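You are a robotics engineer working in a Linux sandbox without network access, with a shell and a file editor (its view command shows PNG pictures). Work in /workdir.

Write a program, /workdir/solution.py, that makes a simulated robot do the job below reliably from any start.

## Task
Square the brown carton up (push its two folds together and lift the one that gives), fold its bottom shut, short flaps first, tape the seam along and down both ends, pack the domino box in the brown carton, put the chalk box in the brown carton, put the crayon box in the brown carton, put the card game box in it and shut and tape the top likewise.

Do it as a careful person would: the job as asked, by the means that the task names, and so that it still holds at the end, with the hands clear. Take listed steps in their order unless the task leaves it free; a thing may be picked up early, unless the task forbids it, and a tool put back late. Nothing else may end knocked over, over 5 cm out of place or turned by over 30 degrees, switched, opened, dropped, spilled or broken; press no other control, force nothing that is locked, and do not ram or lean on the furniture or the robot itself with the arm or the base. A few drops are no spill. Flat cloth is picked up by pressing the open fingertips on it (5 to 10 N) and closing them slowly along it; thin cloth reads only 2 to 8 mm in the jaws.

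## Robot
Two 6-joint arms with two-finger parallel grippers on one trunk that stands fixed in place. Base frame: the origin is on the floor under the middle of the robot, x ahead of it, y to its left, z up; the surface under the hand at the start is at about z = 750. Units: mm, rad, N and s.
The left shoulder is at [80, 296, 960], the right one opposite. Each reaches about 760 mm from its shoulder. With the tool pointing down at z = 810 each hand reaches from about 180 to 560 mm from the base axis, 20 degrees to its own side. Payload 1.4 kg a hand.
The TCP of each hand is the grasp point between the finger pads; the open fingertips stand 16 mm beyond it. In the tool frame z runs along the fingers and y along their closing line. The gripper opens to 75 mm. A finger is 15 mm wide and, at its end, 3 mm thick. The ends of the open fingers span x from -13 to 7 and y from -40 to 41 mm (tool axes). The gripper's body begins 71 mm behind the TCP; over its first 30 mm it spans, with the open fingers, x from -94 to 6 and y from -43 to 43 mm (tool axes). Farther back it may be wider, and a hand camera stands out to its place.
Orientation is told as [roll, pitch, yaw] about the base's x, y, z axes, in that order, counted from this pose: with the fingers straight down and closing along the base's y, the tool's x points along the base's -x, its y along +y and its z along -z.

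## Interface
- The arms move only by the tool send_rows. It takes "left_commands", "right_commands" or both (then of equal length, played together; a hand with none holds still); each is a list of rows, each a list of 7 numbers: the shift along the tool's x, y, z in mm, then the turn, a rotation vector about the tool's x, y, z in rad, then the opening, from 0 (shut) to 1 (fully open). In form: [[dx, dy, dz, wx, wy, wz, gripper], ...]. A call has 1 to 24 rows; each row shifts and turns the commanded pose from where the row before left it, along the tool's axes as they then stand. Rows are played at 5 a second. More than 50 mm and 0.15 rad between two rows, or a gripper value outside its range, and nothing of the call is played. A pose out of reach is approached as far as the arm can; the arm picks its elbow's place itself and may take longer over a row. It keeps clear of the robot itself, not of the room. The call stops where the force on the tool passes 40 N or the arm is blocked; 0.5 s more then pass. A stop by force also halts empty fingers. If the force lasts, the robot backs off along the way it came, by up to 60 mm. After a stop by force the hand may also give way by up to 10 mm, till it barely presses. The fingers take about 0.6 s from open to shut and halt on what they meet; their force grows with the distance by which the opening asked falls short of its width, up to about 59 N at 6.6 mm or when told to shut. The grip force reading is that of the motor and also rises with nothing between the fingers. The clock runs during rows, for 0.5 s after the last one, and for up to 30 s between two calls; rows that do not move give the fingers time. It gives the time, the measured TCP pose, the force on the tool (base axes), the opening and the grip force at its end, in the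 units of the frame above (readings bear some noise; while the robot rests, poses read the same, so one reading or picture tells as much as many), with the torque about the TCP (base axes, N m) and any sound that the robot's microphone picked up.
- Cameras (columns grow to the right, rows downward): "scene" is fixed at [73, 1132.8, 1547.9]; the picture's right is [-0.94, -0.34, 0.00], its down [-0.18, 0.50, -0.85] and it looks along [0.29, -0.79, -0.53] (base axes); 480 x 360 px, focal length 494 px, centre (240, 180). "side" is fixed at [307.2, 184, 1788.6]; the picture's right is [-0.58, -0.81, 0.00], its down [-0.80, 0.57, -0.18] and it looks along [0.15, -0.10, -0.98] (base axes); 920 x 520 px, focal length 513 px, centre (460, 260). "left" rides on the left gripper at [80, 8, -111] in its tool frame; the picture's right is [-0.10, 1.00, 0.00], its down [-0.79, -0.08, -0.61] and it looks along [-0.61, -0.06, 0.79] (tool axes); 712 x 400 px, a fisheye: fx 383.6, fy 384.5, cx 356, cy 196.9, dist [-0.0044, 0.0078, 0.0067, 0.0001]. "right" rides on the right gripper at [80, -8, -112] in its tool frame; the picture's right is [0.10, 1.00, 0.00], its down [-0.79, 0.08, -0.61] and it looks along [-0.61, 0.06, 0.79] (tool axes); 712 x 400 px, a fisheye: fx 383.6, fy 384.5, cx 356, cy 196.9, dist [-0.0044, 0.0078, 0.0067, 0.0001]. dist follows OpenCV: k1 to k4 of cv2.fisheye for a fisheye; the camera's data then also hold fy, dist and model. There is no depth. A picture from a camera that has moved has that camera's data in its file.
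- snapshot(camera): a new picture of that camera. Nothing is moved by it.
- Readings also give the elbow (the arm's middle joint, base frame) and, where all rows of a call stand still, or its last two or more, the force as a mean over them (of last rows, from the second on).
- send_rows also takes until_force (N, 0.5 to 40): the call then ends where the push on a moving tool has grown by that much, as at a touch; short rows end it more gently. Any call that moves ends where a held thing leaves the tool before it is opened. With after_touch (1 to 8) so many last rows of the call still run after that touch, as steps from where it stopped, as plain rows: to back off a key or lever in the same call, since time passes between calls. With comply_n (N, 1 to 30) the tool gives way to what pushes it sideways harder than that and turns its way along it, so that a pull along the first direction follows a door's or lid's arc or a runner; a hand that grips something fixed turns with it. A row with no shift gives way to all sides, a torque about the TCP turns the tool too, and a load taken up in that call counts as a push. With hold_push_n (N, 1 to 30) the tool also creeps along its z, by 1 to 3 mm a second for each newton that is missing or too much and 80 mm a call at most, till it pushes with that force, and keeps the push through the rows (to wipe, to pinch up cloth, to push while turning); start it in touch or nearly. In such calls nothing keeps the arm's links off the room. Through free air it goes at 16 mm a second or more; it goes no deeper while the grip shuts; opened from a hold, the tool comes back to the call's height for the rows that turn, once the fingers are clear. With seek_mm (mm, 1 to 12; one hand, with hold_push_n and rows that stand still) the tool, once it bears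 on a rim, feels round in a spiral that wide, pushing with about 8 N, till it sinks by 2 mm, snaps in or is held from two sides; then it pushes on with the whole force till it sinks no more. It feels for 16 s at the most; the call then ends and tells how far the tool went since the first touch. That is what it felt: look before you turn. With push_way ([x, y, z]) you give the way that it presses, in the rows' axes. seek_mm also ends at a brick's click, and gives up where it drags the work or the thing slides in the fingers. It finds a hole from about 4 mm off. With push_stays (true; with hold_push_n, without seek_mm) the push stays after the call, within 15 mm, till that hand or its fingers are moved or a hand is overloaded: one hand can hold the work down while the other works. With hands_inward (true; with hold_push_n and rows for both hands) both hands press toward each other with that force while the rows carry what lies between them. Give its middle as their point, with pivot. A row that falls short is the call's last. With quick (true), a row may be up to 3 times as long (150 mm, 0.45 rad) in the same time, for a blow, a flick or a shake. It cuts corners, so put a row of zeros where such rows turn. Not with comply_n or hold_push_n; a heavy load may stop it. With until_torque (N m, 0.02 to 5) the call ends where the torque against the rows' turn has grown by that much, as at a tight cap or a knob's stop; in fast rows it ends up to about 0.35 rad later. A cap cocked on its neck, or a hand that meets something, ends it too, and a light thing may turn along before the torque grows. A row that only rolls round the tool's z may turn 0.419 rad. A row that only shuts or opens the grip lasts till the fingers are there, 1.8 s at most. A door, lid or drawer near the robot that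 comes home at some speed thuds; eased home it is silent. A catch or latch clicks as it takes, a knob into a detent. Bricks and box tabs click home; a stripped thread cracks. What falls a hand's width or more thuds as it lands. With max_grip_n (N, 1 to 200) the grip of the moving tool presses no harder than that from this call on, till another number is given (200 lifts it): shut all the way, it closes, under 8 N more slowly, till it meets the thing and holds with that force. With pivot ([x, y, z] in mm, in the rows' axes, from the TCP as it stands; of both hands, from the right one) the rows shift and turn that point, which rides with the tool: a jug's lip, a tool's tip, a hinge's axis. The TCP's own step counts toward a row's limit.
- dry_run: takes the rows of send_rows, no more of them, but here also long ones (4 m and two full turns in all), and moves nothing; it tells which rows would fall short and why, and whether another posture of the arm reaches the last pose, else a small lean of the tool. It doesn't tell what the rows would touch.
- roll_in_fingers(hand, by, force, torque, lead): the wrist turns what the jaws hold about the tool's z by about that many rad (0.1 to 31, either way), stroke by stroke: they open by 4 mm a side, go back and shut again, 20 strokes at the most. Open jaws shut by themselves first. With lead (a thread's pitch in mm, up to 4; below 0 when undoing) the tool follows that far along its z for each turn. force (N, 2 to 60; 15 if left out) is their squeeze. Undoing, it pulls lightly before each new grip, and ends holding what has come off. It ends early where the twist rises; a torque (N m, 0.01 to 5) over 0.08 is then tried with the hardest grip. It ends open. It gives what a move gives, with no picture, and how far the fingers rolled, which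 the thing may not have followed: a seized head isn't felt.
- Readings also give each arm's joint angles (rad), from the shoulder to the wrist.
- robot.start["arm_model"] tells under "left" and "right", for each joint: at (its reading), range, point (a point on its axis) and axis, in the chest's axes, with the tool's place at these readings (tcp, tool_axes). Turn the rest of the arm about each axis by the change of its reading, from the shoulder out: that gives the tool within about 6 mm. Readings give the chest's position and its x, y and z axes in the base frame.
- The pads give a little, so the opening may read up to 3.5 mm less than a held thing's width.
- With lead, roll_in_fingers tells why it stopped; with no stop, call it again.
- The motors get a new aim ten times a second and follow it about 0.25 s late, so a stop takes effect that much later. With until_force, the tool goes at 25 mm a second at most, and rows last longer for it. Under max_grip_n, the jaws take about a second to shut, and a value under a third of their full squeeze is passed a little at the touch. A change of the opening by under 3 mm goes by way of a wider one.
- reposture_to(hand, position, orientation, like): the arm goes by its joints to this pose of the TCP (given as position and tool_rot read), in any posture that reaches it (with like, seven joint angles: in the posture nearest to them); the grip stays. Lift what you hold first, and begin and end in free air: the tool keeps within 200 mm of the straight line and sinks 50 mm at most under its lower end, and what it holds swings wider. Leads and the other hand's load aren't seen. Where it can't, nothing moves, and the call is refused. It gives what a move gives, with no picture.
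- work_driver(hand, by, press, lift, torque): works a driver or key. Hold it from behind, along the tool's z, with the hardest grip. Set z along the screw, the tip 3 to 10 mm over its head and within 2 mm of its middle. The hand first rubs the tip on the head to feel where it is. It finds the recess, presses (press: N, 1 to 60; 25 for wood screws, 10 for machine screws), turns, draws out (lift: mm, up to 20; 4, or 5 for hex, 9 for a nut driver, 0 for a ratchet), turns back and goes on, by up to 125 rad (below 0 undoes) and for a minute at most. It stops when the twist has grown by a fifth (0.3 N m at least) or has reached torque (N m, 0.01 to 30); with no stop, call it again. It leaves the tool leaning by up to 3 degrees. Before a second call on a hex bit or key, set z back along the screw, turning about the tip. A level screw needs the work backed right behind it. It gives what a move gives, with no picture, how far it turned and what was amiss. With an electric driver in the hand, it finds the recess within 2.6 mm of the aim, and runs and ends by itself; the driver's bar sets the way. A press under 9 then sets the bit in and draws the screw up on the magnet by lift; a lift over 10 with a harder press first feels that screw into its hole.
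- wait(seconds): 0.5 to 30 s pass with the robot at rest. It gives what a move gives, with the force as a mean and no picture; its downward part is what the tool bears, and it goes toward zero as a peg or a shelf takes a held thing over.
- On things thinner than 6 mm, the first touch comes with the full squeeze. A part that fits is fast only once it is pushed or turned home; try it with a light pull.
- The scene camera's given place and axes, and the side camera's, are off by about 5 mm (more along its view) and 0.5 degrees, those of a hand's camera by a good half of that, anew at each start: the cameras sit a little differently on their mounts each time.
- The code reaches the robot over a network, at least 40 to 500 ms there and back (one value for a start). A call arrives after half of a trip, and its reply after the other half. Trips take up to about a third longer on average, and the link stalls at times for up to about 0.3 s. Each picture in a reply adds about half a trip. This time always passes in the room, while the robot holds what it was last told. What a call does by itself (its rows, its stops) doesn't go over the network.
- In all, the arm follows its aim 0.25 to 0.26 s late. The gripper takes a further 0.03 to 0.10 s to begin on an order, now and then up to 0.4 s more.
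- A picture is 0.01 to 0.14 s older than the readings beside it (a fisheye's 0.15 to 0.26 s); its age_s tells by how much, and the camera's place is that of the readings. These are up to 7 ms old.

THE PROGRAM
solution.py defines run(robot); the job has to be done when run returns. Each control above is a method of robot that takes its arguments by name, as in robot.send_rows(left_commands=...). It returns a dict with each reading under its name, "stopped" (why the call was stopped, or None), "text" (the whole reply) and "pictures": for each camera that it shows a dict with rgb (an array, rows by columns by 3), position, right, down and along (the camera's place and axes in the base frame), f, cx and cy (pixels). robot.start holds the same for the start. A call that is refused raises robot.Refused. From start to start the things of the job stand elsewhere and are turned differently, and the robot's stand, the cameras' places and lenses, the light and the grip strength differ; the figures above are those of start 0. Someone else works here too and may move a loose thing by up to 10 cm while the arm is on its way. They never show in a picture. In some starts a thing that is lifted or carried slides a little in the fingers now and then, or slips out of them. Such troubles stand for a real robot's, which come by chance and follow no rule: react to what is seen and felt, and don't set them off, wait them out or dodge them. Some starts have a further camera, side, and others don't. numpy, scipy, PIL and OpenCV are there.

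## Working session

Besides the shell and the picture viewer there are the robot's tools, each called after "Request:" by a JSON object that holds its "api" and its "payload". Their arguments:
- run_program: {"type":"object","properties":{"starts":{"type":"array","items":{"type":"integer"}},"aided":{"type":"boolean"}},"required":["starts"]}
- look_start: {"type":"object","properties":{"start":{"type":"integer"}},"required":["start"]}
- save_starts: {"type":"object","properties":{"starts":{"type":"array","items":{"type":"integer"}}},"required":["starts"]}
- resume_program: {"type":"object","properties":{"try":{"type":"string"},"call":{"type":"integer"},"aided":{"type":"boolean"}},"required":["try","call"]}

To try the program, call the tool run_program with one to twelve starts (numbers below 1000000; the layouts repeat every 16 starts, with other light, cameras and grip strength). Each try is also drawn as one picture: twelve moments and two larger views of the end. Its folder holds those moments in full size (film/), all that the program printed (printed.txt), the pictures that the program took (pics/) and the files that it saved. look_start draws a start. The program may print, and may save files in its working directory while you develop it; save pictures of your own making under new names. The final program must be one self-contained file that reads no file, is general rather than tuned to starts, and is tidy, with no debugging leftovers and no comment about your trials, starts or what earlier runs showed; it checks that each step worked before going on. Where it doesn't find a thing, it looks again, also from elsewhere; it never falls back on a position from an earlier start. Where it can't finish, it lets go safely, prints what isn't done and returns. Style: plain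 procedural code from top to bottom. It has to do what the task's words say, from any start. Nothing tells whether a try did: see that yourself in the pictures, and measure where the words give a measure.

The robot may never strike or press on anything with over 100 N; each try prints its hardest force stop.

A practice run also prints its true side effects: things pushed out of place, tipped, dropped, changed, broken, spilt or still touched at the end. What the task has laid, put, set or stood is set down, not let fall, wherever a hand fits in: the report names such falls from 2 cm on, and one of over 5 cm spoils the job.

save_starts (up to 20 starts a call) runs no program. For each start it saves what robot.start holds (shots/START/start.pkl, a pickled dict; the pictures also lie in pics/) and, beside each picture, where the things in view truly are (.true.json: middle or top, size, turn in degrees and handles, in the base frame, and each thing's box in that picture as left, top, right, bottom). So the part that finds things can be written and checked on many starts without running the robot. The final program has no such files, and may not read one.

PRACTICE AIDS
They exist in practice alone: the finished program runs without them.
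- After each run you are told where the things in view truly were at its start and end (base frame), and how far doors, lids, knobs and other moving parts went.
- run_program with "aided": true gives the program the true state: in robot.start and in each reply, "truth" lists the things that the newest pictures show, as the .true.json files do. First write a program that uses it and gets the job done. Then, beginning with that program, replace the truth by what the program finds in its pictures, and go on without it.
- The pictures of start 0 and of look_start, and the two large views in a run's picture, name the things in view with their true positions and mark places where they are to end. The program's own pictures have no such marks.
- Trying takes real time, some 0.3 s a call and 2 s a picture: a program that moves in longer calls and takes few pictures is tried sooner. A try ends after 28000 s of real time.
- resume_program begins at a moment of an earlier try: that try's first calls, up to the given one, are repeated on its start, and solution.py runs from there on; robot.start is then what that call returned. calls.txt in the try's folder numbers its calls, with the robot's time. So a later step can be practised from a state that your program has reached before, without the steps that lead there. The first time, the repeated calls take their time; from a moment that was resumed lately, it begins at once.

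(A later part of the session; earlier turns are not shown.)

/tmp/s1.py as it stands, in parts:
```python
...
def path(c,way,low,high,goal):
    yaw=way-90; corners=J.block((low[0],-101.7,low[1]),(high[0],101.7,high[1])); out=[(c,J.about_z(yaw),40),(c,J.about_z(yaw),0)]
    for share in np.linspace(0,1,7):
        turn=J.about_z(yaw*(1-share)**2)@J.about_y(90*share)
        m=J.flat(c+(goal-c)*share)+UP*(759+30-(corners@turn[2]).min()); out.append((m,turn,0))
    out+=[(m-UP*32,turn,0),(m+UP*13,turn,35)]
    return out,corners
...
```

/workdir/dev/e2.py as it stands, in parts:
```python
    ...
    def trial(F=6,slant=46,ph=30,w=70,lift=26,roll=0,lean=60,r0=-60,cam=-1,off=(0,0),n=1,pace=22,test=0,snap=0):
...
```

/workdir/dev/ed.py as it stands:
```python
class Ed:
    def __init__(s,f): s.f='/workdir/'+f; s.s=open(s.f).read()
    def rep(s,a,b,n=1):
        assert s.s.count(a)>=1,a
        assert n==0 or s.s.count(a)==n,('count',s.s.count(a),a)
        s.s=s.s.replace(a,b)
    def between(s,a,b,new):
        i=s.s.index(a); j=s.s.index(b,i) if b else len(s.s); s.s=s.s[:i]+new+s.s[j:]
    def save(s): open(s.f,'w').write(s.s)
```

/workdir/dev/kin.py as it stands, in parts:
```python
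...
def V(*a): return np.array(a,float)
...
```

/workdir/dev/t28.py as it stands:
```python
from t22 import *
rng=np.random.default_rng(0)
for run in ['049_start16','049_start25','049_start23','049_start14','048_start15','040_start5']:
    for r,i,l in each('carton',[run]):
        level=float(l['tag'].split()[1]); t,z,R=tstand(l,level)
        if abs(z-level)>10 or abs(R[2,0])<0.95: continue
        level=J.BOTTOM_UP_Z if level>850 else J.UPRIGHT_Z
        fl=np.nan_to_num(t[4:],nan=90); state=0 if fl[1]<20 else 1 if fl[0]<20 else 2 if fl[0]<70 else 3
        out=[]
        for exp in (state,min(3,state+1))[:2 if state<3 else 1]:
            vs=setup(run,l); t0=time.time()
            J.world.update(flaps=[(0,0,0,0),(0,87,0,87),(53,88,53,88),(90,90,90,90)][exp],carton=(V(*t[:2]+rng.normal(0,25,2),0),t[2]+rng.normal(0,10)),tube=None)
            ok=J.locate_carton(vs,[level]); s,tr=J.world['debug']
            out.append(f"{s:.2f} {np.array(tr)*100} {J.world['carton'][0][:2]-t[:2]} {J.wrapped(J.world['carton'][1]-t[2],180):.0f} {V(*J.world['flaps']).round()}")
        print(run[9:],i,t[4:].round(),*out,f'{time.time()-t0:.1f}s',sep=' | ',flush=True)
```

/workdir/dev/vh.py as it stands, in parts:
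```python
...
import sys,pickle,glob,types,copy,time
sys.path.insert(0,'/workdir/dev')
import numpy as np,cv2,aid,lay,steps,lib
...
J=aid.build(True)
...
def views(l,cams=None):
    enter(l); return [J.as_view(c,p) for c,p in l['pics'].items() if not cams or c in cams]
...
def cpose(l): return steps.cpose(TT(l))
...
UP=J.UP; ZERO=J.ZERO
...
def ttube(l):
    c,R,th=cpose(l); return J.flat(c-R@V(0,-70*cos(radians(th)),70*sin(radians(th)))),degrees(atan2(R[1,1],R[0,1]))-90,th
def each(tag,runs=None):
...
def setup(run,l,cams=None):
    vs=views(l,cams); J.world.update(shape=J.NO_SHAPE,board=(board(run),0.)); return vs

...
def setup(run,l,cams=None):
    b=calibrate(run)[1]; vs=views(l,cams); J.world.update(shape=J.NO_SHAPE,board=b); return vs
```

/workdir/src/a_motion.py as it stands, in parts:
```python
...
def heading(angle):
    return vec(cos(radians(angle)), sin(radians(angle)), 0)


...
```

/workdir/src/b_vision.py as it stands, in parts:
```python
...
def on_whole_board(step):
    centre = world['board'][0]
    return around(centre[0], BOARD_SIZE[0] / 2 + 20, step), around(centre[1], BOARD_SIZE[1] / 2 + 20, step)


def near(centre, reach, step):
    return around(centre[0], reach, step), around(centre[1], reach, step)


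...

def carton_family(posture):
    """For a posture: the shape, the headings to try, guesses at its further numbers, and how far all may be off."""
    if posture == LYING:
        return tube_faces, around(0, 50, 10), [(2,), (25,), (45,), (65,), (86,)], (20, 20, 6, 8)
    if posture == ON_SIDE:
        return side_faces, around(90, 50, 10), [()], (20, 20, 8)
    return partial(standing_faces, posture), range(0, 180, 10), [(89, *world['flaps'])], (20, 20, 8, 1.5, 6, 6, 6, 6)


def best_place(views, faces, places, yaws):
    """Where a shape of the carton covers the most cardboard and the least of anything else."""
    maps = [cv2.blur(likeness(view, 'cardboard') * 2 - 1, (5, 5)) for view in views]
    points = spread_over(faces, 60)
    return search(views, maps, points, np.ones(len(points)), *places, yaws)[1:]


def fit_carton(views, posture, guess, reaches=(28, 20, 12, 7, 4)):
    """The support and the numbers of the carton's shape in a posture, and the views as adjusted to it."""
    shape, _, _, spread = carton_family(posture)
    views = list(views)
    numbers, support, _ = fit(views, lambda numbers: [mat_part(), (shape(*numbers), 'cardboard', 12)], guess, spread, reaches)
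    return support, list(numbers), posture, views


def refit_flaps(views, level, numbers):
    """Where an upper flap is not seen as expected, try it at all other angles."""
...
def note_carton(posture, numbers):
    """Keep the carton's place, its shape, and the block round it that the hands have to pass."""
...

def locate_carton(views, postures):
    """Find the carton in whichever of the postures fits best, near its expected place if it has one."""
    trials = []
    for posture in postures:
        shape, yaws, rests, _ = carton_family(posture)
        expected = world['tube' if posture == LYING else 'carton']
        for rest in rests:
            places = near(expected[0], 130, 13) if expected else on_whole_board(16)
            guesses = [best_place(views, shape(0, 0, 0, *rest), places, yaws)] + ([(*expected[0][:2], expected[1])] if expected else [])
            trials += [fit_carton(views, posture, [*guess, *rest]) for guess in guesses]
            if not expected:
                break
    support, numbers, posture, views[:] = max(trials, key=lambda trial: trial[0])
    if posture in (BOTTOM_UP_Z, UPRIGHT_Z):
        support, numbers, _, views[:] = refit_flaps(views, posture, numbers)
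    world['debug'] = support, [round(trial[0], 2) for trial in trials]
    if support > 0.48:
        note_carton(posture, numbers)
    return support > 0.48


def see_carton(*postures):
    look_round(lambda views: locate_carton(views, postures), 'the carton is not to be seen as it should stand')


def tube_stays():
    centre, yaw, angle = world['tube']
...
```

```bash
cd /workdir; cat > /tmp/e.py <<'P'
import sys; sys.path.insert(0,'/workdir/dev')
from ed import Ed
e=Ed('src/b_vision.py')
e.rep("""[(89, *world['flaps'])], (20, 20, 8, 1.5, 6, 6, 6, 6)""","""[(89, *world['flaps'])], (20, 20, 8, 1.5, *[0.3 if is_shut() else 6] * 4)""")
e.rep("def carton_family(",'''def is_shut():
    return min(world['flaps']) > 85


def carton_family(''')
e.between("def locate_carton(","def see_carton(",'''def locate_carton(views, postures):
    """Find the carton in whichever of the postures fits best, near its expected place if it has one."""
    guesses = []
    for posture in postures:
        shape, yaws, rests, _ = carton_family(posture)
        expected = world['tube' if posture == LYING else 'carton']
        if expected:
            guesses += [(posture, vec(*expected[0][:2], expected[1], *rest)) for rest in rests]
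        places = near(expected[0], 130, 13) if expected else on_whole_board(16)
        guesses += [(posture, vec(*best_place(views, shape(0, 0, 0, *rest), places, yaws), *rest)) for rest in rests[:None if expected else 1]]
    trials = []
    for nudge in [ZERO] + [heading(angle) * 26 + UP * 7 * (-1) ** k for k, angle in enumerate(range(0, 360, 45))]:
        trials += [fit_carton(views, posture, guess + np.pad(nudge, (0, len(guess) - 3))) for posture, guess in guesses]
        support, numbers, posture, fitted = max(trials, key=lambda trial: trial[0])
        if support > 0.56:
            break
    if posture in (BOTTOM_UP_Z, UPRIGHT_Z) and not is_shut():
        support, numbers, _, fitted = refit_flaps(fitted, posture, numbers)
    world['debug'] = support, [round(trial[0], 2) for trial in trials]
    if support > 0.48:
        note_carton(posture, numbers)
        views[:] = fitted
    return support > 0.48


''')
e.save()
P
python /tmp/e.py; cd dev; sed -i 's/{np.array(tr)\*100}/{len(tr)}/' t28.py; python t28.py 2>&1 | sed 's/\. / /g; s/\.\]/]/g; s/  */ /g' | cut -c1-150 | grep -v "0\.[678]. 2 .*0\.[678]. 2 "
cat > t29.py <<'P'
from vh import *
rng=np.random.default_rng(0); n=0; E=[]
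for run in ['049_start16','049_start25','049_start23','049_start14','049_start11','049_start15','048_start15','048_start23','048_start11','040_start5','040_start7','040_start9','040_start3']:
    for r,i,l in each('tube',[run]):
        if cpose(l) is None or abs(cpose(l)[1][2,0])>0.1: continue
        t=ttube(l); vs=setup(run,l); t0=time.time(); watch=l['reply']['left_gripper_width']>70
        J.world.update(tube=(t[0]+V(*rng.normal(0,10,2),0),t[1]+rng.normal(0,3),t[2]),carton=None)
        if watch:
            ok=J.locate_carton(vs,[J.LYING]); s,tr=J.world['debug']; g=J.world['tube']; e=V(*(g[0]-t[0])[:2],g[1]-t[1],g[2]-t[2])
        else:
            s,g,_,_=J.fit_carton(vs,J.LYING,[*t[0][:2],t[1],t[2]]); e=V(*g)-V(*t[0][:2],t[1],t[2]); tr=[]
        E.append([watch,t[2],s,*e])
        if s<0.52 or abs(e).max()>5: print(run,i,'watch' if watch else 'hover',f'{t[2]:.0f} {s:.2f}',len(tr),e,f'{time.time()-t0:.1f}s',flush=True)
E=np.array(E)
for nm,m in (('hover',E[:,0]==0),('flat',(E[:,0]==1)&(E[:,1]<15)),('half',(E[:,0]==1)&(E[:,1]>15)&(E[:,1]<70)),('square',(E[:,0]==1)&(E[:,1]>70))): print(nm,m.sum(),'sup %.2f'%np.median(E[m,2]),np.median(E[m,3:],0),E[m,3:].std(0))
P
python t29.py
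```

```text
16 | 16 | [90 90 90 90] | 0.66 2 [-1.7 0.5] 0 [90 90 90 90] | 0.3s
16 | 17 | [90 90 90 90] | 0.67 2 [-0.6 0.4] 0 [90 90 90 90] | 0.3s
16 | 29 | [-1 88 -1 85] | 0.77 2 [1.7 2.8] -0 [-3 88 -0 86] | 0.73 18 [-2 -0] 1 [ 0 86 -3 82] | 2.0s
16 | 30 | [53 88 53 88] | 0.87 2 [-1.9 1.1] 1 [53 86 53 85] | 0.56 18 [-1.6 1.4] 0 [90 90 90 90] | 1.8s
16 | 33 | [90 90 90 90] | 0.58 2 [-2.1 -0.5] 1 [90 90 90 90] | 0.2s
25 | 6 | [ 0 -0 0 0] | 0.73 6 [ 1.7 -7.3] 1 [ 1 1 -2 -0] | 0.72 10 [ 1.7 -7.3] 1 [ 1 1 -2 -0] | 1.5s
25 | 7 | [ 0 86 0 91] | 0.70 2 [ 0.7 -7.1] -0 [ 3 84 -4 89] | 0.69 18 [ 0.8 -7.1] -0 [ 3 84 -4 89] | 2.3s
25 | 8 | [ 0 86 -0 91] | 0.73 2 [ 1.7 -6.9] -1 [ 1 84 -0 88] | 0.67 18 [ 1.1 -7.4] -0 [ 3 83 -1 87] | 2.5s
25 | 13 | [90 90 90 90] | 0.60 4 [ 1.5 -6.2] 1 [90 90 90 90] | 0.5s
25 | 14 | [90 90 90 90] | 0.61 2 [ 2.2 -6.3] 1 [90 90 90 90] | 0.3s
23 | 9 | [ 0 81 0 79] | 0.74 2 [-0.7 -0.9] -0 [ 4 80 -4 78] | 0.72 4 [-0.6 -0.7] -1 [ 4 79 49 78] | 1.0s
23 | 10 | [ 0 81 1 79] | 0.78 2 [0.9 0.2] 1 [-0 81 1 80] | 0.58 4 [3.2 3.8] -3 [44 80 55 89] | 0.9s
23 | 11 | [53 87 53 87] | 0.78 2 [1.2 0.6] 0 [50 85 52 86] | 0.41 18 [-59.1 30.7] 3 [90 90 90 90] | 1.8s
14 | 7 | [ 0 88 1 81] | 0.70 2 [-3.8 1.4] 1 [ 2 87 -0 79] | 0.67 10 [-3.7 0.6] -1 [ 2 87 -0 80] | 1.4s
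14 | 8 | [53 88 53 87] | 0.76 2 [-3.3 1.2] -0 [52 85 52 85] | 0.51 18 [-4.8 2.3] 1 [90 90 90 90] | 2.0s
15 | 9 | [53 89 53 88] | 0.79 2 [-0.8 -1.1] -0 [51 87 52 85] | 0.54 18 [-0.8 -1.2] -0 [90 90 90 90] | 2.0s
5 | 8 | [-1 77 -1 61] | 0.78 6 [0.7 0.9] -1 [ 1 75 -3 60] | 0.78 2 [0.7 1 ] -1 [ 1 75 -3 60] | 0.8s
049_start16 4 hover 2 0.52 0 [-0.5 -1.1  0.1  0.2] 0.1s
049_start16 8 watch 92 0.65 10 [-0.8 10.8 -0.  -3.7] 1.4s
049_start25 3 hover 2 0.52 0 [ 5.6 -8.4 -0.5 -1. ] 0.1s
049_start25 4 watch 44 0.66 10 [  3.2 -11.7  -0.7   0.8] 1.3s
049_start23 3 hover 2 0.40 0 [ 2.9  0.8 -0.5  0.1] 0.1s
049_start14 2 hover 2 0.49 0 [-4.5  2.2  0.4  0.2] 0.1s
049_start14 4 watch 91 0.72 10 [-3.8  5.6  0.3 -1.2] 1.4s
049_start11 2 hover 2 0.49 0 [ 3.8  0.1 -0.3 -0.3] 0.1s
048_start23 3 hover 2 0.44 0 [ 3.1 -2.6 -0.3 -0.4] 0.1s
048_start23 5 hover 2 0.52 0 [ 3.9  2.7 -0.2 -0.6] 0.1s
048_start11 2 hover 2 0.49 0 [ 3.7 -0.7 -0.3 -0.3] 0.1s
040_start5 3 hover 2 0.49 0 [ 3.3  3.6 -0.5 -0.6] 0.1s
040_start5 4 watch 44 0.68 10 [ 3.4  7.5 -0.5 -3.5] 1.4s
040_start9 2 hover 2 0.50 0 [ 4.9  0.5 -0.3 -0.4] 0.1s
hover 25 sup 0.54 [ 3.2 -0.6 -0.3 -0.5] [2.5 2.9 0.4 0.4]
flat 15 sup 0.62 [ 3.6  1.4 -0.2  0. ] [1.5 1.4 0.1 0.3]
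half 7 sup 0.68 [ 1.3  0.8 -0.1 -0.6] [2.6 5.9 0.4 1.6]
square 7 sup 0.72 [ 0.5  0.9 -0.  -0.3] [2.1 4.8 0.4 1.2]
```

```bash
cd /workdir; ls; wc -l src/*.py dev/aid.py; cat src/a_motion.py
```

```text
dev
pics
runs
shots
solution.py
src
src_v1
src_v2
src_v3
start0
v
  452 src/a_motion.py
  580 src/b_vision.py
  837 src/c_steps.py
  116 dev/aid.py
 1985 total
"""Squares up a flat carton, tapes its bottom, packs four boxes in it and tapes its top.

Lengths are in mm, forces in N and angles in degrees, apart from joint angles (rad).
An aim is (position, axes, opening, force): a pose of a hand and the force it is to exert there.
"""
from functools import partial
from itertools import product
from math import acos, asin, atan2, cos, degrees, hypot, pi, radians, sin

import cv2
import numpy as np
from scipy.linalg import block_diag
from scipy.spatial.transform import Rotation

ZERO = np.zeros(3)
UP = np.array([0., 0., 1.])
HANDS = ('left', 'right')
CAMERAS = HANDS + ('scene', 'side')
SIDE = {'left': 1, 'right': -1}

ARM_BASE = {'left': np.array([60., 300., 960.]), 'right': np.array([60., -300., 960.])}
JOINT_LOW = np.array([-2.58, -1.536, 0.035, -1.536, -1.536, -2.059])
JOINT_HIGH = np.array([2.58, 2.059, 3.054, 1.536, 1.536, 2.059])
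JOINT_STIFFNESS = np.array([80., 80., 80., 10., 10., 10.])
GAUGED_JOINTS = np.array([0., 0.8, 1.1, 1.24, 0., 0.])
WRIST_TO_TCP = np.array([44., 0., 166.3])
HAND_OUTLINE = np.array([(x, y, z) for x in (-94, -44, 6) for y in (-43, 43) for z in (-71, -101)]
                        + [(x, y, z) for x, z in ((98, -105), (98, -135), (-94, -55), (-50, -30)) for y in (-14, 14)]
                        + [(40, 0, -117), (-80, 0, -170), (-10, 0, -170), (-44, 0, -235), (0, 40, 16), (0, -40, 16)], float)
BEAM = (np.array([40., 0., 0.]), 0., (240., 840.), 885.)
NOTHING = (ZERO, 0., (1., 1.), 0.)

BOARD_TOP = 759.
BOARD_SIZE = (400., 880.)
LENGTH, WIDTH, HEIGHT, FLAP = 203.4, 143.4, 94., 70.
# The carton's postures; those in which it stands are told by the height of its middle.
LYING, ON_SIDE, BOTTOM_UP_Z, UPRIGHT_Z = 'lying', 'on its side', BOARD_TOP + 121, BOARD_TOP + 52.3
TAPING_HEADING = 153.
CREASE_TIME = 8.
CLAMP_FORCE = 6.
BOX_GRIP = 30.
BOXES = {'domino box': (115., 46., 36.), 'chalk box': (85., 45., 30.),
         'crayon box': (95., 50., 28.), 'card game box': (82., 54., 24.)}
# For each box: its place along the carton, the height of what lies under it, and the hand's pitch as it grips.
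PACKING = {'domino box': (58., 2., 8), 'chalk box': (-58., 2., 20), 'crayon box': (0., 0., 20), 'card game box': (0., 28., 0)}

GUN_HUB = np.array([-110., 57.5, 0.])
GUN_HANDLE = np.array([-195., 32., -3.])
GUN_OUTLINE = np.array([(x, y, z) for x, y in ((12, 0), (-12, 35), (-60, 80), (-110, 112), (-110, 0), (-290, 32))
                        for z in (-25, 25)], float)
GUN_LYING_Z = BOARD_TOP + 27

# Brightness, warmth (red against blue) and greenness of a colour.
CHANNELS = np.array([[1, 1, 1], [1, 0, -1], [-0.577, 1.154, -0.577]])
# Hue, its tolerance, and the least strength of a colour.
COLOURS = {'cardboard': (2, 20, 0.085), 'tape': (1, 10, 0.235), 'red': (-26, 13, 0.2), 'domino box': (-26, 14, 0.16),
           'chalk box': (95, 30, 0.08), 'crayon box': (20, 11, 0.24), 'card game box': (185, 25, 0.1)}
EDGE_HUES = {'mat': 180, **{colour: hue for colour, (hue, _, _) in COLOURS.items()}}
# How far a camera may be off: in its mount (place, turn) and its arm's joints, and from one picture to the next.
FIXED_FAULTS = np.array([3., 3., 5., 0.35, 0.35, 0.35, 0, 0, 0, 0, 0, 0])
HAND_FAULTS = np.array([2., 2., 3., 0.25, 0.25, 0.25, 0.35, 0.25, 0.5, 2.2, 1.6, 2.])
FIXED_JITTER, HAND_JITTER = np.repeat([1., 0.08], 3), np.repeat([2., 0.4], 3)
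# Joint angles of the left arm from which its camera overlooks the board; the right arm takes the mirror image.
LOOKOUTS = np.array([(-0.3, 0., 1.6, 1.45, 0., 0.), (-0.15, -0.15, 1.95, 1.5, 0., 0.), (-0.2, 0.2, 1.6, 1.45, 0.35, -0.9),
                     (-0.35, 0.1, 1.6, 1.5, -0.3, 0.8), (-0.35, 0.5, 1.5, 1.3, 0., 0.), (0.1, 0., 1.5, 1.5, 0., 0.)])
NO_SHAPE = np.zeros((0, 4, 3))
LINK = 45 * np.vstack([np.eye(3), -np.eye(3), np.array(list(product((-0.6, 0.6), repeat=3)))])

arms = {}
world = {}


class Trouble(Exception):
    """A step could not be carried through."""


class Stopped(Trouble):
    """The robot ended a move by itself."""


# ---------------------------------------------------------------- geometry

def vec(*parts):
    return np.array(parts, float)


def unit(v):
    return v / np.linalg.norm(v)


def flat(v):
    return vec(v[0], v[1], 0)


def bearing(v):
    return degrees(atan2(v[1], v[0]))


def heading(angle):
    return vec(cos(radians(angle)), sin(radians(angle)), 0)


def wrapped(angle, period=360.):
    return (angle + period / 2) % period - period / 2


def about_x(angle):
    c, s = cos(radians(angle)), sin(radians(angle))
    return np.array([[1, 0, 0], [0, c, -s], [0, s, c]])


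def about_y(angle):
    c, s = cos(radians(angle)), sin(radians(angle))
    return np.array([[c, 0, s], [0, 1, 0], [-s, 0, c]])


def about_z(angle):
    c, s = cos(radians(angle)), sin(radians(angle))
    return np.array([[c, -s, 0], [s, c, 0], [0, 0, 1]])


def about(axis, angle):
    return Rotation.from_rotvec(axis * radians(angle)).as_matrix()


def turn_between(a, b):
    return Rotation.from_matrix(a.T @ b).as_rotvec()


def blend(a, b, share):
    return a @ Rotation.from_rotvec(turn_between(a, b) * share).as_matrix()


def axes(z, x):
    z = unit(z)
    x = unit(x - z * (x @ z))
    return np.column_stack([x, np.cross(z, x), z])


def block(low, high):
    return np.array([(x, y, z) for x in (low[0], high[0]) for y in (low[1], high[1]) for z in (low[2], high[2])], float)


def box_corners(name, centre, yaw):
    length, width, height = BOXES[name]
    return flat(centre) + block((-length / 2, -width / 2, BOARD_TOP), (length / 2, width / 2, BOARD_TOP + height)) @ about_z(yaw).T


def leaning(way, lean):
    """Tool axes that point down and by lean toward way, with the camera on the low side."""
    return axes(way * sin(radians(lean)) - UP * cos(radians(lean)), -way - UP * 0.5)


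def fingertip(point, tool, opening=0., force=ZERO, edge=-3.):
    """The aim that puts the fingers' ends, at x = edge, on a point."""
    return point - tool @ vec(edge, 0, 16), tool, opening, force


def shifted(aim, shift):
    return aim[0] + shift, aim[1], aim[2], ZERO


def backed(aim, distance):
    return shifted(aim, -aim[1][:, 2] * distance)


# ---------------------------------------------------------------- arm model

def arm_chain(hand, joints):
    """Pose of the tool, and each joint's axis and a point on it."""
    j = np.degrees(joints)
    turret = about_z(j[0])
    shoulder = ARM_BASE[hand] + turret[:, 0] * 20
    elbow = shoulder + (turret @ about_y(j[1]))[:, 2] * 264
    fore = elbow + turret @ about_y(j[1] + j[2]) @ vec(-60, 0, 245)
    pitched = turret @ about_y(j[1] + j[2] + j[3])
    wrist = fore + pitched[:, 2] * 74
    tool = pitched @ about_x(j[4]) @ about_z(j[5])
    hinges = [(UP, ARM_BASE[hand]), (turret[:, 1], shoulder), (turret[:, 1], elbow), (turret[:, 1], fore),
              (pitched[:, 0], wrist), (tool[:, 2], wrist)]
    return wrist + tool @ WRIST_TO_TCP, tool, hinges


def arm_joints(hand, position, tool):
    """Joint angles for a pose and their margin to the limits; below 0 it is out of reach."""
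    wrist = position - tool @ WRIST_TO_TCP - ARM_BASE[hand]
    local = about_z(-bearing(wrist)) @ tool
    sway = -asin(min(1., max(-1., local[1, 2])))
    pitch = atan2(local[0, 2], local[2, 2])
    rest = (about_y(degrees(pitch)) @ about_x(degrees(sway))).T @ local
    out, high = hypot(wrist[0], wrist[1]) - 20 - 74 * sin(pitch), wrist[2] - 74 * cos(pitch)
    upper, fore = 264., hypot(245, 60)
    stretch = (out ** 2 + high ** 2 - upper ** 2 - fore ** 2) / (2 * upper * fore)
    bend = acos(min(1., max(-1., stretch)))
    shoulder = atan2(out, high) - atan2(fore * sin(bend), upper + fore * cos(bend))
    elbow = bend + atan2(60, 245)
    joints = vec(radians(bearing(wrist)), shoulder, elbow, wrapped(pitch - shoulder - elbow, 2 * pi), sway,
                 atan2(rest[1, 0], rest[0, 0]))
    return joints, min((joints - JOINT_LOW).min(), (JOINT_HIGH - joints).min(), bend - 0.15 - max(0., stretch - 1))


def margin(hand, aim):
    return arm_joints(hand, aim[0], aim[1])[1]


def within_reach(hand, aim, axis=None):
    """The aim, tilted outward about the fingers' ends by as little as the arm needs."""
    tip = aim[0] + aim[1][:, 2] * 16
    if axis is None:
        axis = np.cross(unit(flat(tip - ARM_BASE[hand])), UP)
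    for tilt in range(0, 60, 3):
        tool = about(axis, tilt) @ aim[1]
        tilted = (tip - tool[:, 2] * 16, tool, aim[2], aim[3])
        if margin(hand, tilted) > 0.2:
            return tilted
    return aim


def arm_errors(hand):
    """By how much the joints truly stand beyond their readings, and the shift that hides this where the arm was gauged."""
    offsets = np.radians(world['faults'][hand][6:])
    return offsets, arm_chain(hand, GAUGED_JOINTS)[0] - arm_chain(hand, GAUGED_JOINTS + offsets)[0]


def sprung_pose(hand, aim):
    """The pose to command so that the soft joints reach the aim, give its force and carry the hand's load."""
    position, tool, _, force = aim
    load, torque = arms['load'][hand], ZERO
    if load is not None:
        weight, centre, contact = load
        torque = np.cross(tool @ centre, UP * weight) + np.cross(tool @ contact, force)
        force = force + UP * weight
    offsets, shift = arm_errors(hand)
    joints = arm_joints(hand, position - shift, tool)[0]
    efforts = [axis @ (np.cross(position - point, force) + torque) / 1000 for axis, point in arm_chain(hand, joints)[2]]
    return arm_chain(hand, joints + np.array(efforts) / JOINT_STIFFNESS - offsets)[:2]


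# ---------------------------------------------------------------- moving

def read_pose(hand):
    reply = arms['reply']
    tool = Rotation.from_euler('xyz', reply[hand + '_tool_rot']).as_matrix() @ np.diag([-1., 1., -1.])
    return np.array(reply[hand + '_position'], float), tool


def pose(hand):
    offsets, shift = arm_errors(hand)
    position, tool, _ = arm_chain(hand, arm_joints(hand, *read_pose(hand))[0] + offsets)
    return position + shift, tool


def tip_position(hand):
    position, tool = pose(hand)
    return position + tool @ vec(-3, 0, 16)


def jaw_width(hand):
    return arms['reply'][hand + '_gripper_width']


def take_reply(reply):
    arms['reply'] = reply
    arms['heard'] += ' '.join(line for line in reply['text'].split('\n') if line.startswith('heard'))


def accept_pose(hand, opening):
    arms['sent'][hand] = read_pose(hand)
    arms['aim'][hand] = (*pose(hand), opening, ZERO)


def regain_pose(hand):
    """After a stop the commanded pose is known only roughly; set it anew, in free air."""
    position, tool = sprung_pose(hand, arms['aim'][hand])
    angles = Rotation.from_matrix(tool @ np.diag([-1., 1., -1.])).as_euler('xyz')
    try:
        take_reply(arms['robot'].reposture_to(hand=hand, position=position.tolist(), orientation=angles.tolist(),
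                                              like=list(arms['reply'][hand + '_joint angles'])))
    except arms['robot'].Refused:
        return
    arms['sent'][hand] = position, tool
    arms['astray'].discard(hand)


def move(step=30., rest=0, turn=0.12, grip_force=None, **ways):
    """Lead the named hands together through their lists of aims, in rows of at most step mm."""
    rows = {hand: [arms['aim'][hand]] for hand in ways}
    for leg in range(max(len(way) for way in ways.values())):
        spans = {hand: (rows[hand][-1], way[min(leg, len(way) - 1)]) for hand, way in ways.items()}
        count = 1
        for hand, (a, b) in spans.items():
            start, end = sprung_pose(hand, a), sprung_pose(hand, b)
            count = max(count, int(np.linalg.norm(end[0] - start[0]) / step + 0.999),
                        int(np.linalg.norm(turn_between(start[1], end[1])) / turn + 0.999))
        for hand, (a, b) in spans.items():
            opening = a[2] if b[2] is None else b[2]
            rows[hand] += [(a[0] + (b[0] - a[0]) * k, blend(a[1], b[1], k), opening, a[3] + (b[3] - a[3]) * k)
                           for k in np.arange(1, count + 1) / count]
    for hand in ways:
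        rows[hand] = rows[hand][1:] + [rows[hand][-1]] * rest
        if min(margin(hand, aim) for aim in rows[hand]) < -0.12:
            raise Trouble(f'the {hand} hand cannot reach')
    commands = {hand: rows_to_commands(hand, rows[hand]) for hand in ways}
    for first in range(0, len(next(iter(rows.values()))), 24):
        call = {hand + '_commands': [command for command, _ in commands[hand][first:first + 24]] for hand in ways}
        if grip_force:
            call['max_grip_n'] = grip_force
        for hand in ways:
            arms['aim'][hand] = rows[hand][first:first + 24][-1]
            arms['sent'][hand] = commands[hand][first:first + 24][-1][1]
        take_reply(arms['robot'].send_rows(**call))
        if arms['reply']['stopped'] or 'out of reach' in arms['reply']['text']:
            for hand in ways:
                accept_pose(hand, arms['aim'][hand][2])
                arms['astray'].add(hand)
            raise Stopped(arms['reply']['stopped'] or 'an arm fell short')


def move_both(stations, **pace):
    move(**{hand: [station[hand] for station in stations] for hand in HANDS}, **pace)


def rows_to_commands(hand, rows):
    commands = []
    position, tool = arms['sent'][hand]
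    for aim in rows:
        target = sprung_pose(hand, aim)
        shift, turn = tool.T @ (target[0] - position), turn_between(tool, target[1])
        shift *= min(1., 49.5 / (np.linalg.norm(shift) + 1e-9))
        turn *= min(1., 0.149 / (np.linalg.norm(turn) + 1e-9))
        position, tool = position + tool @ shift, tool @ Rotation.from_rotvec(turn).as_matrix()
        commands.append(([*map(float, shift), *map(float, turn), float(aim[2])], (position, tool)))
    return commands


def distance_to_block(points, centre, yaw, size, top):
    """How far each point lies outside an upright block; below 0 it is inside."""
    local = (points - flat(centre)) @ about_z(yaw)
    beyond = np.stack([abs(local[..., 0]) - size[0] / 2, abs(local[..., 1]) - size[1] / 2, local[..., 2] - top], -1)
    return np.linalg.norm(np.maximum(beyond, 0), axis=-1) + np.minimum(beyond.max(axis=-1), 0)


def left_fence():
    """The room left of the board, where tall things stand."""
    if world['board'] is None:
        return NOTHING
    centre, yaw = world['board']
    return centre + about_z(yaw) @ vec(100, BOARD_SIZE[1] / 2 + 225, 0), yaw, (560., 400.), 990.


def hand_points(hand, position, tool):
    return position + np.vstack([HAND_OUTLINE, *arms['held'][hand]]) @ tool.T


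def curve(controls, shares):
    a, b, c, d = controls
    return [a * (1 - k) ** 3 + 3 * b * k * (1 - k) ** 2 + 3 * c * k * k * (1 - k) + d * k ** 3 for k in shares]


def free_way(hand, goal, other_way):
    """Control points, in joint angles, of a way to an aim that bows up or aside as far as the obstacles need."""
    a, d = arm_joints(hand, *arms['aim'][hand][:2])[0], arm_joints(hand, *goal[:2])[0]
    shares = np.linspace(0, 1, 16)
    other = HANDS[hand == 'left']
    others = np.array([hand_points(other, *arm_chain(other, joints)[:2]) for joints in curve(other_way, shares)])

    def cost(controls):
        way = curve(controls, shares)
        points = np.array([hand_points(hand, *arm_chain(hand, joints)[:2]) for joints in way])
        rooms = [distance_to_block(points, *obstacle).min(axis=1) for obstacle in (BEAM, world['bulk'], left_fence())]
        rooms.append(points[..., 2].min(axis=1) - BOARD_TOP - 60)
        rooms.append(np.linalg.norm(points[:, :, None] - others[:, None], axis=3).min(axis=(1, 2)) - 40)
        return (np.maximum(0, 40 - np.array(rooms)) ** 2).sum() + 60 * np.linalg.norm(np.diff(way, axis=0), axis=1).sum()

    def options(joints, toward):
        plain = joints + (toward - joints) / 3
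        bows = [vec(turn, -rise, -rise * bend, rise * (1 + bend) * keep, 0, 0) for turn in (0, 0.4, -0.4)
                for rise, bend, keep in ((0, 0, 0), (0.4, 0, 1), (0.3, 1, 0.5), (0.7, 0.3, 0.7))]
        return [plain] + [np.clip(joints + bow, JOINT_LOW + 0.05, JOINT_HIGH - 0.05) for bow in bows[1:]]

    controls = [a, options(a, d)[0], options(d, a)[0], d]
    for _ in range(2):
        controls = min(([a, b, controls[2], d] for b in options(a, d)), key=cost)
        controls = min(([a, controls[1], c, d] for c in options(d, a)), key=cost)
    return controls


def swing(**goals):
    """Take the named hands to their aims by the joints, through free air."""
    ways = {}
    for hand in HANDS:
        goal = goals.get(hand, arms['aim'][hand])
        if hand in goals and margin(hand, goal) < 0:
            raise Trouble(f'the {hand} hand cannot reach')
        ways[hand] = np.linspace(arm_joints(hand, *arms['aim'][hand][:2])[0], arm_joints(hand, *goal[:2])[0], 4)
    fine = np.linspace(0, 1, 60)
    effort = 1e-6
    for hand, goal in goals.items():
        ways[hand] = free_way(hand, goal, ways[HANDS[hand == 'left']])
        poses = [arm_chain(hand, joints)[:2] for joints in curve(ways[hand], fine)]
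        effort = np.maximum(effort, [max(np.linalg.norm(b[0] - a[0]) / 42, np.linalg.norm(turn_between(a[1], b[1])) / 0.135)
                                     for a, b in zip(poses, poses[1:])])
    done = np.concatenate([[0], np.cumsum(effort)])
    shares = np.interp(np.linspace(0, done[-1], int(done[-1]) + 2)[1:], done, fine)
    move(step=48, turn=0.147, **{hand: [(*arm_chain(hand, joints)[:2], goal[2], ZERO) for joints in curve(ways[hand], shares)]
                                 for hand, goal in goals.items()})
    for hand in arms['astray'] & set(goals):
        regain_pose(hand)


def settle(hand, aim, slack=2.):
    """Work off the joints' friction until the hand stands at the aim; gives the offset that it took."""
    offset = arms['aim'][hand][0] - aim[0]
    for _ in range(3):
        error = aim[0] - pose(hand)[0]
        if np.linalg.norm(error) < slack or np.linalg.norm(offset + error) > 20:
            break
        offset = offset + error
        move(**{hand: [shifted(aim, offset)]})
    return offset


def set_jaws(hand, opening, force=None):
    position, tool, _, push = arms['aim'][hand]
    move(rest=1, grip_force=force, **{hand: [(position, tool, opening, push)]})


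def dwell(seconds):
    take_reply(arms['robot'].wait(seconds=seconds))


def watch_aim(hand, spot):
    """A raised pose, clear of the work, from which the hand's camera overlooks a spot."""
    joints = vec(radians(bearing(spot - ARM_BASE[hand])), -0.15, np.interp(world['bulk'][3], [870, 1000], [1.62, 1.4]), 1.47, 0, 0)
    return (*arm_chain(hand, joints)[:2], 1., ZERO)


def withdraw(*hands):
    swing(**{hand: watch_aim(hand, world['spot']) for hand in hands})


def make_way(hand, spot):
    """Turn the other arm aside if it stands where this one has to reach."""
    other = HANDS[hand == 'left']
    line = np.linspace(ARM_BASE[hand], spot, 12)[:, :2]

    def room(aim):
        return np.linalg.norm(hand_points(other, *aim[:2])[:, None, :2] - line, axis=2).min()

    if room(arms['aim'][other]) < 130:
        aims = [watch_aim(other, ARM_BASE[other] + heading(SIDE[hand] * turn)) for turn in (40, 30, 20, 10, 0)]
        swing(**{other: next((aim for aim in aims if room(aim) > 140), aims[-1])})
```

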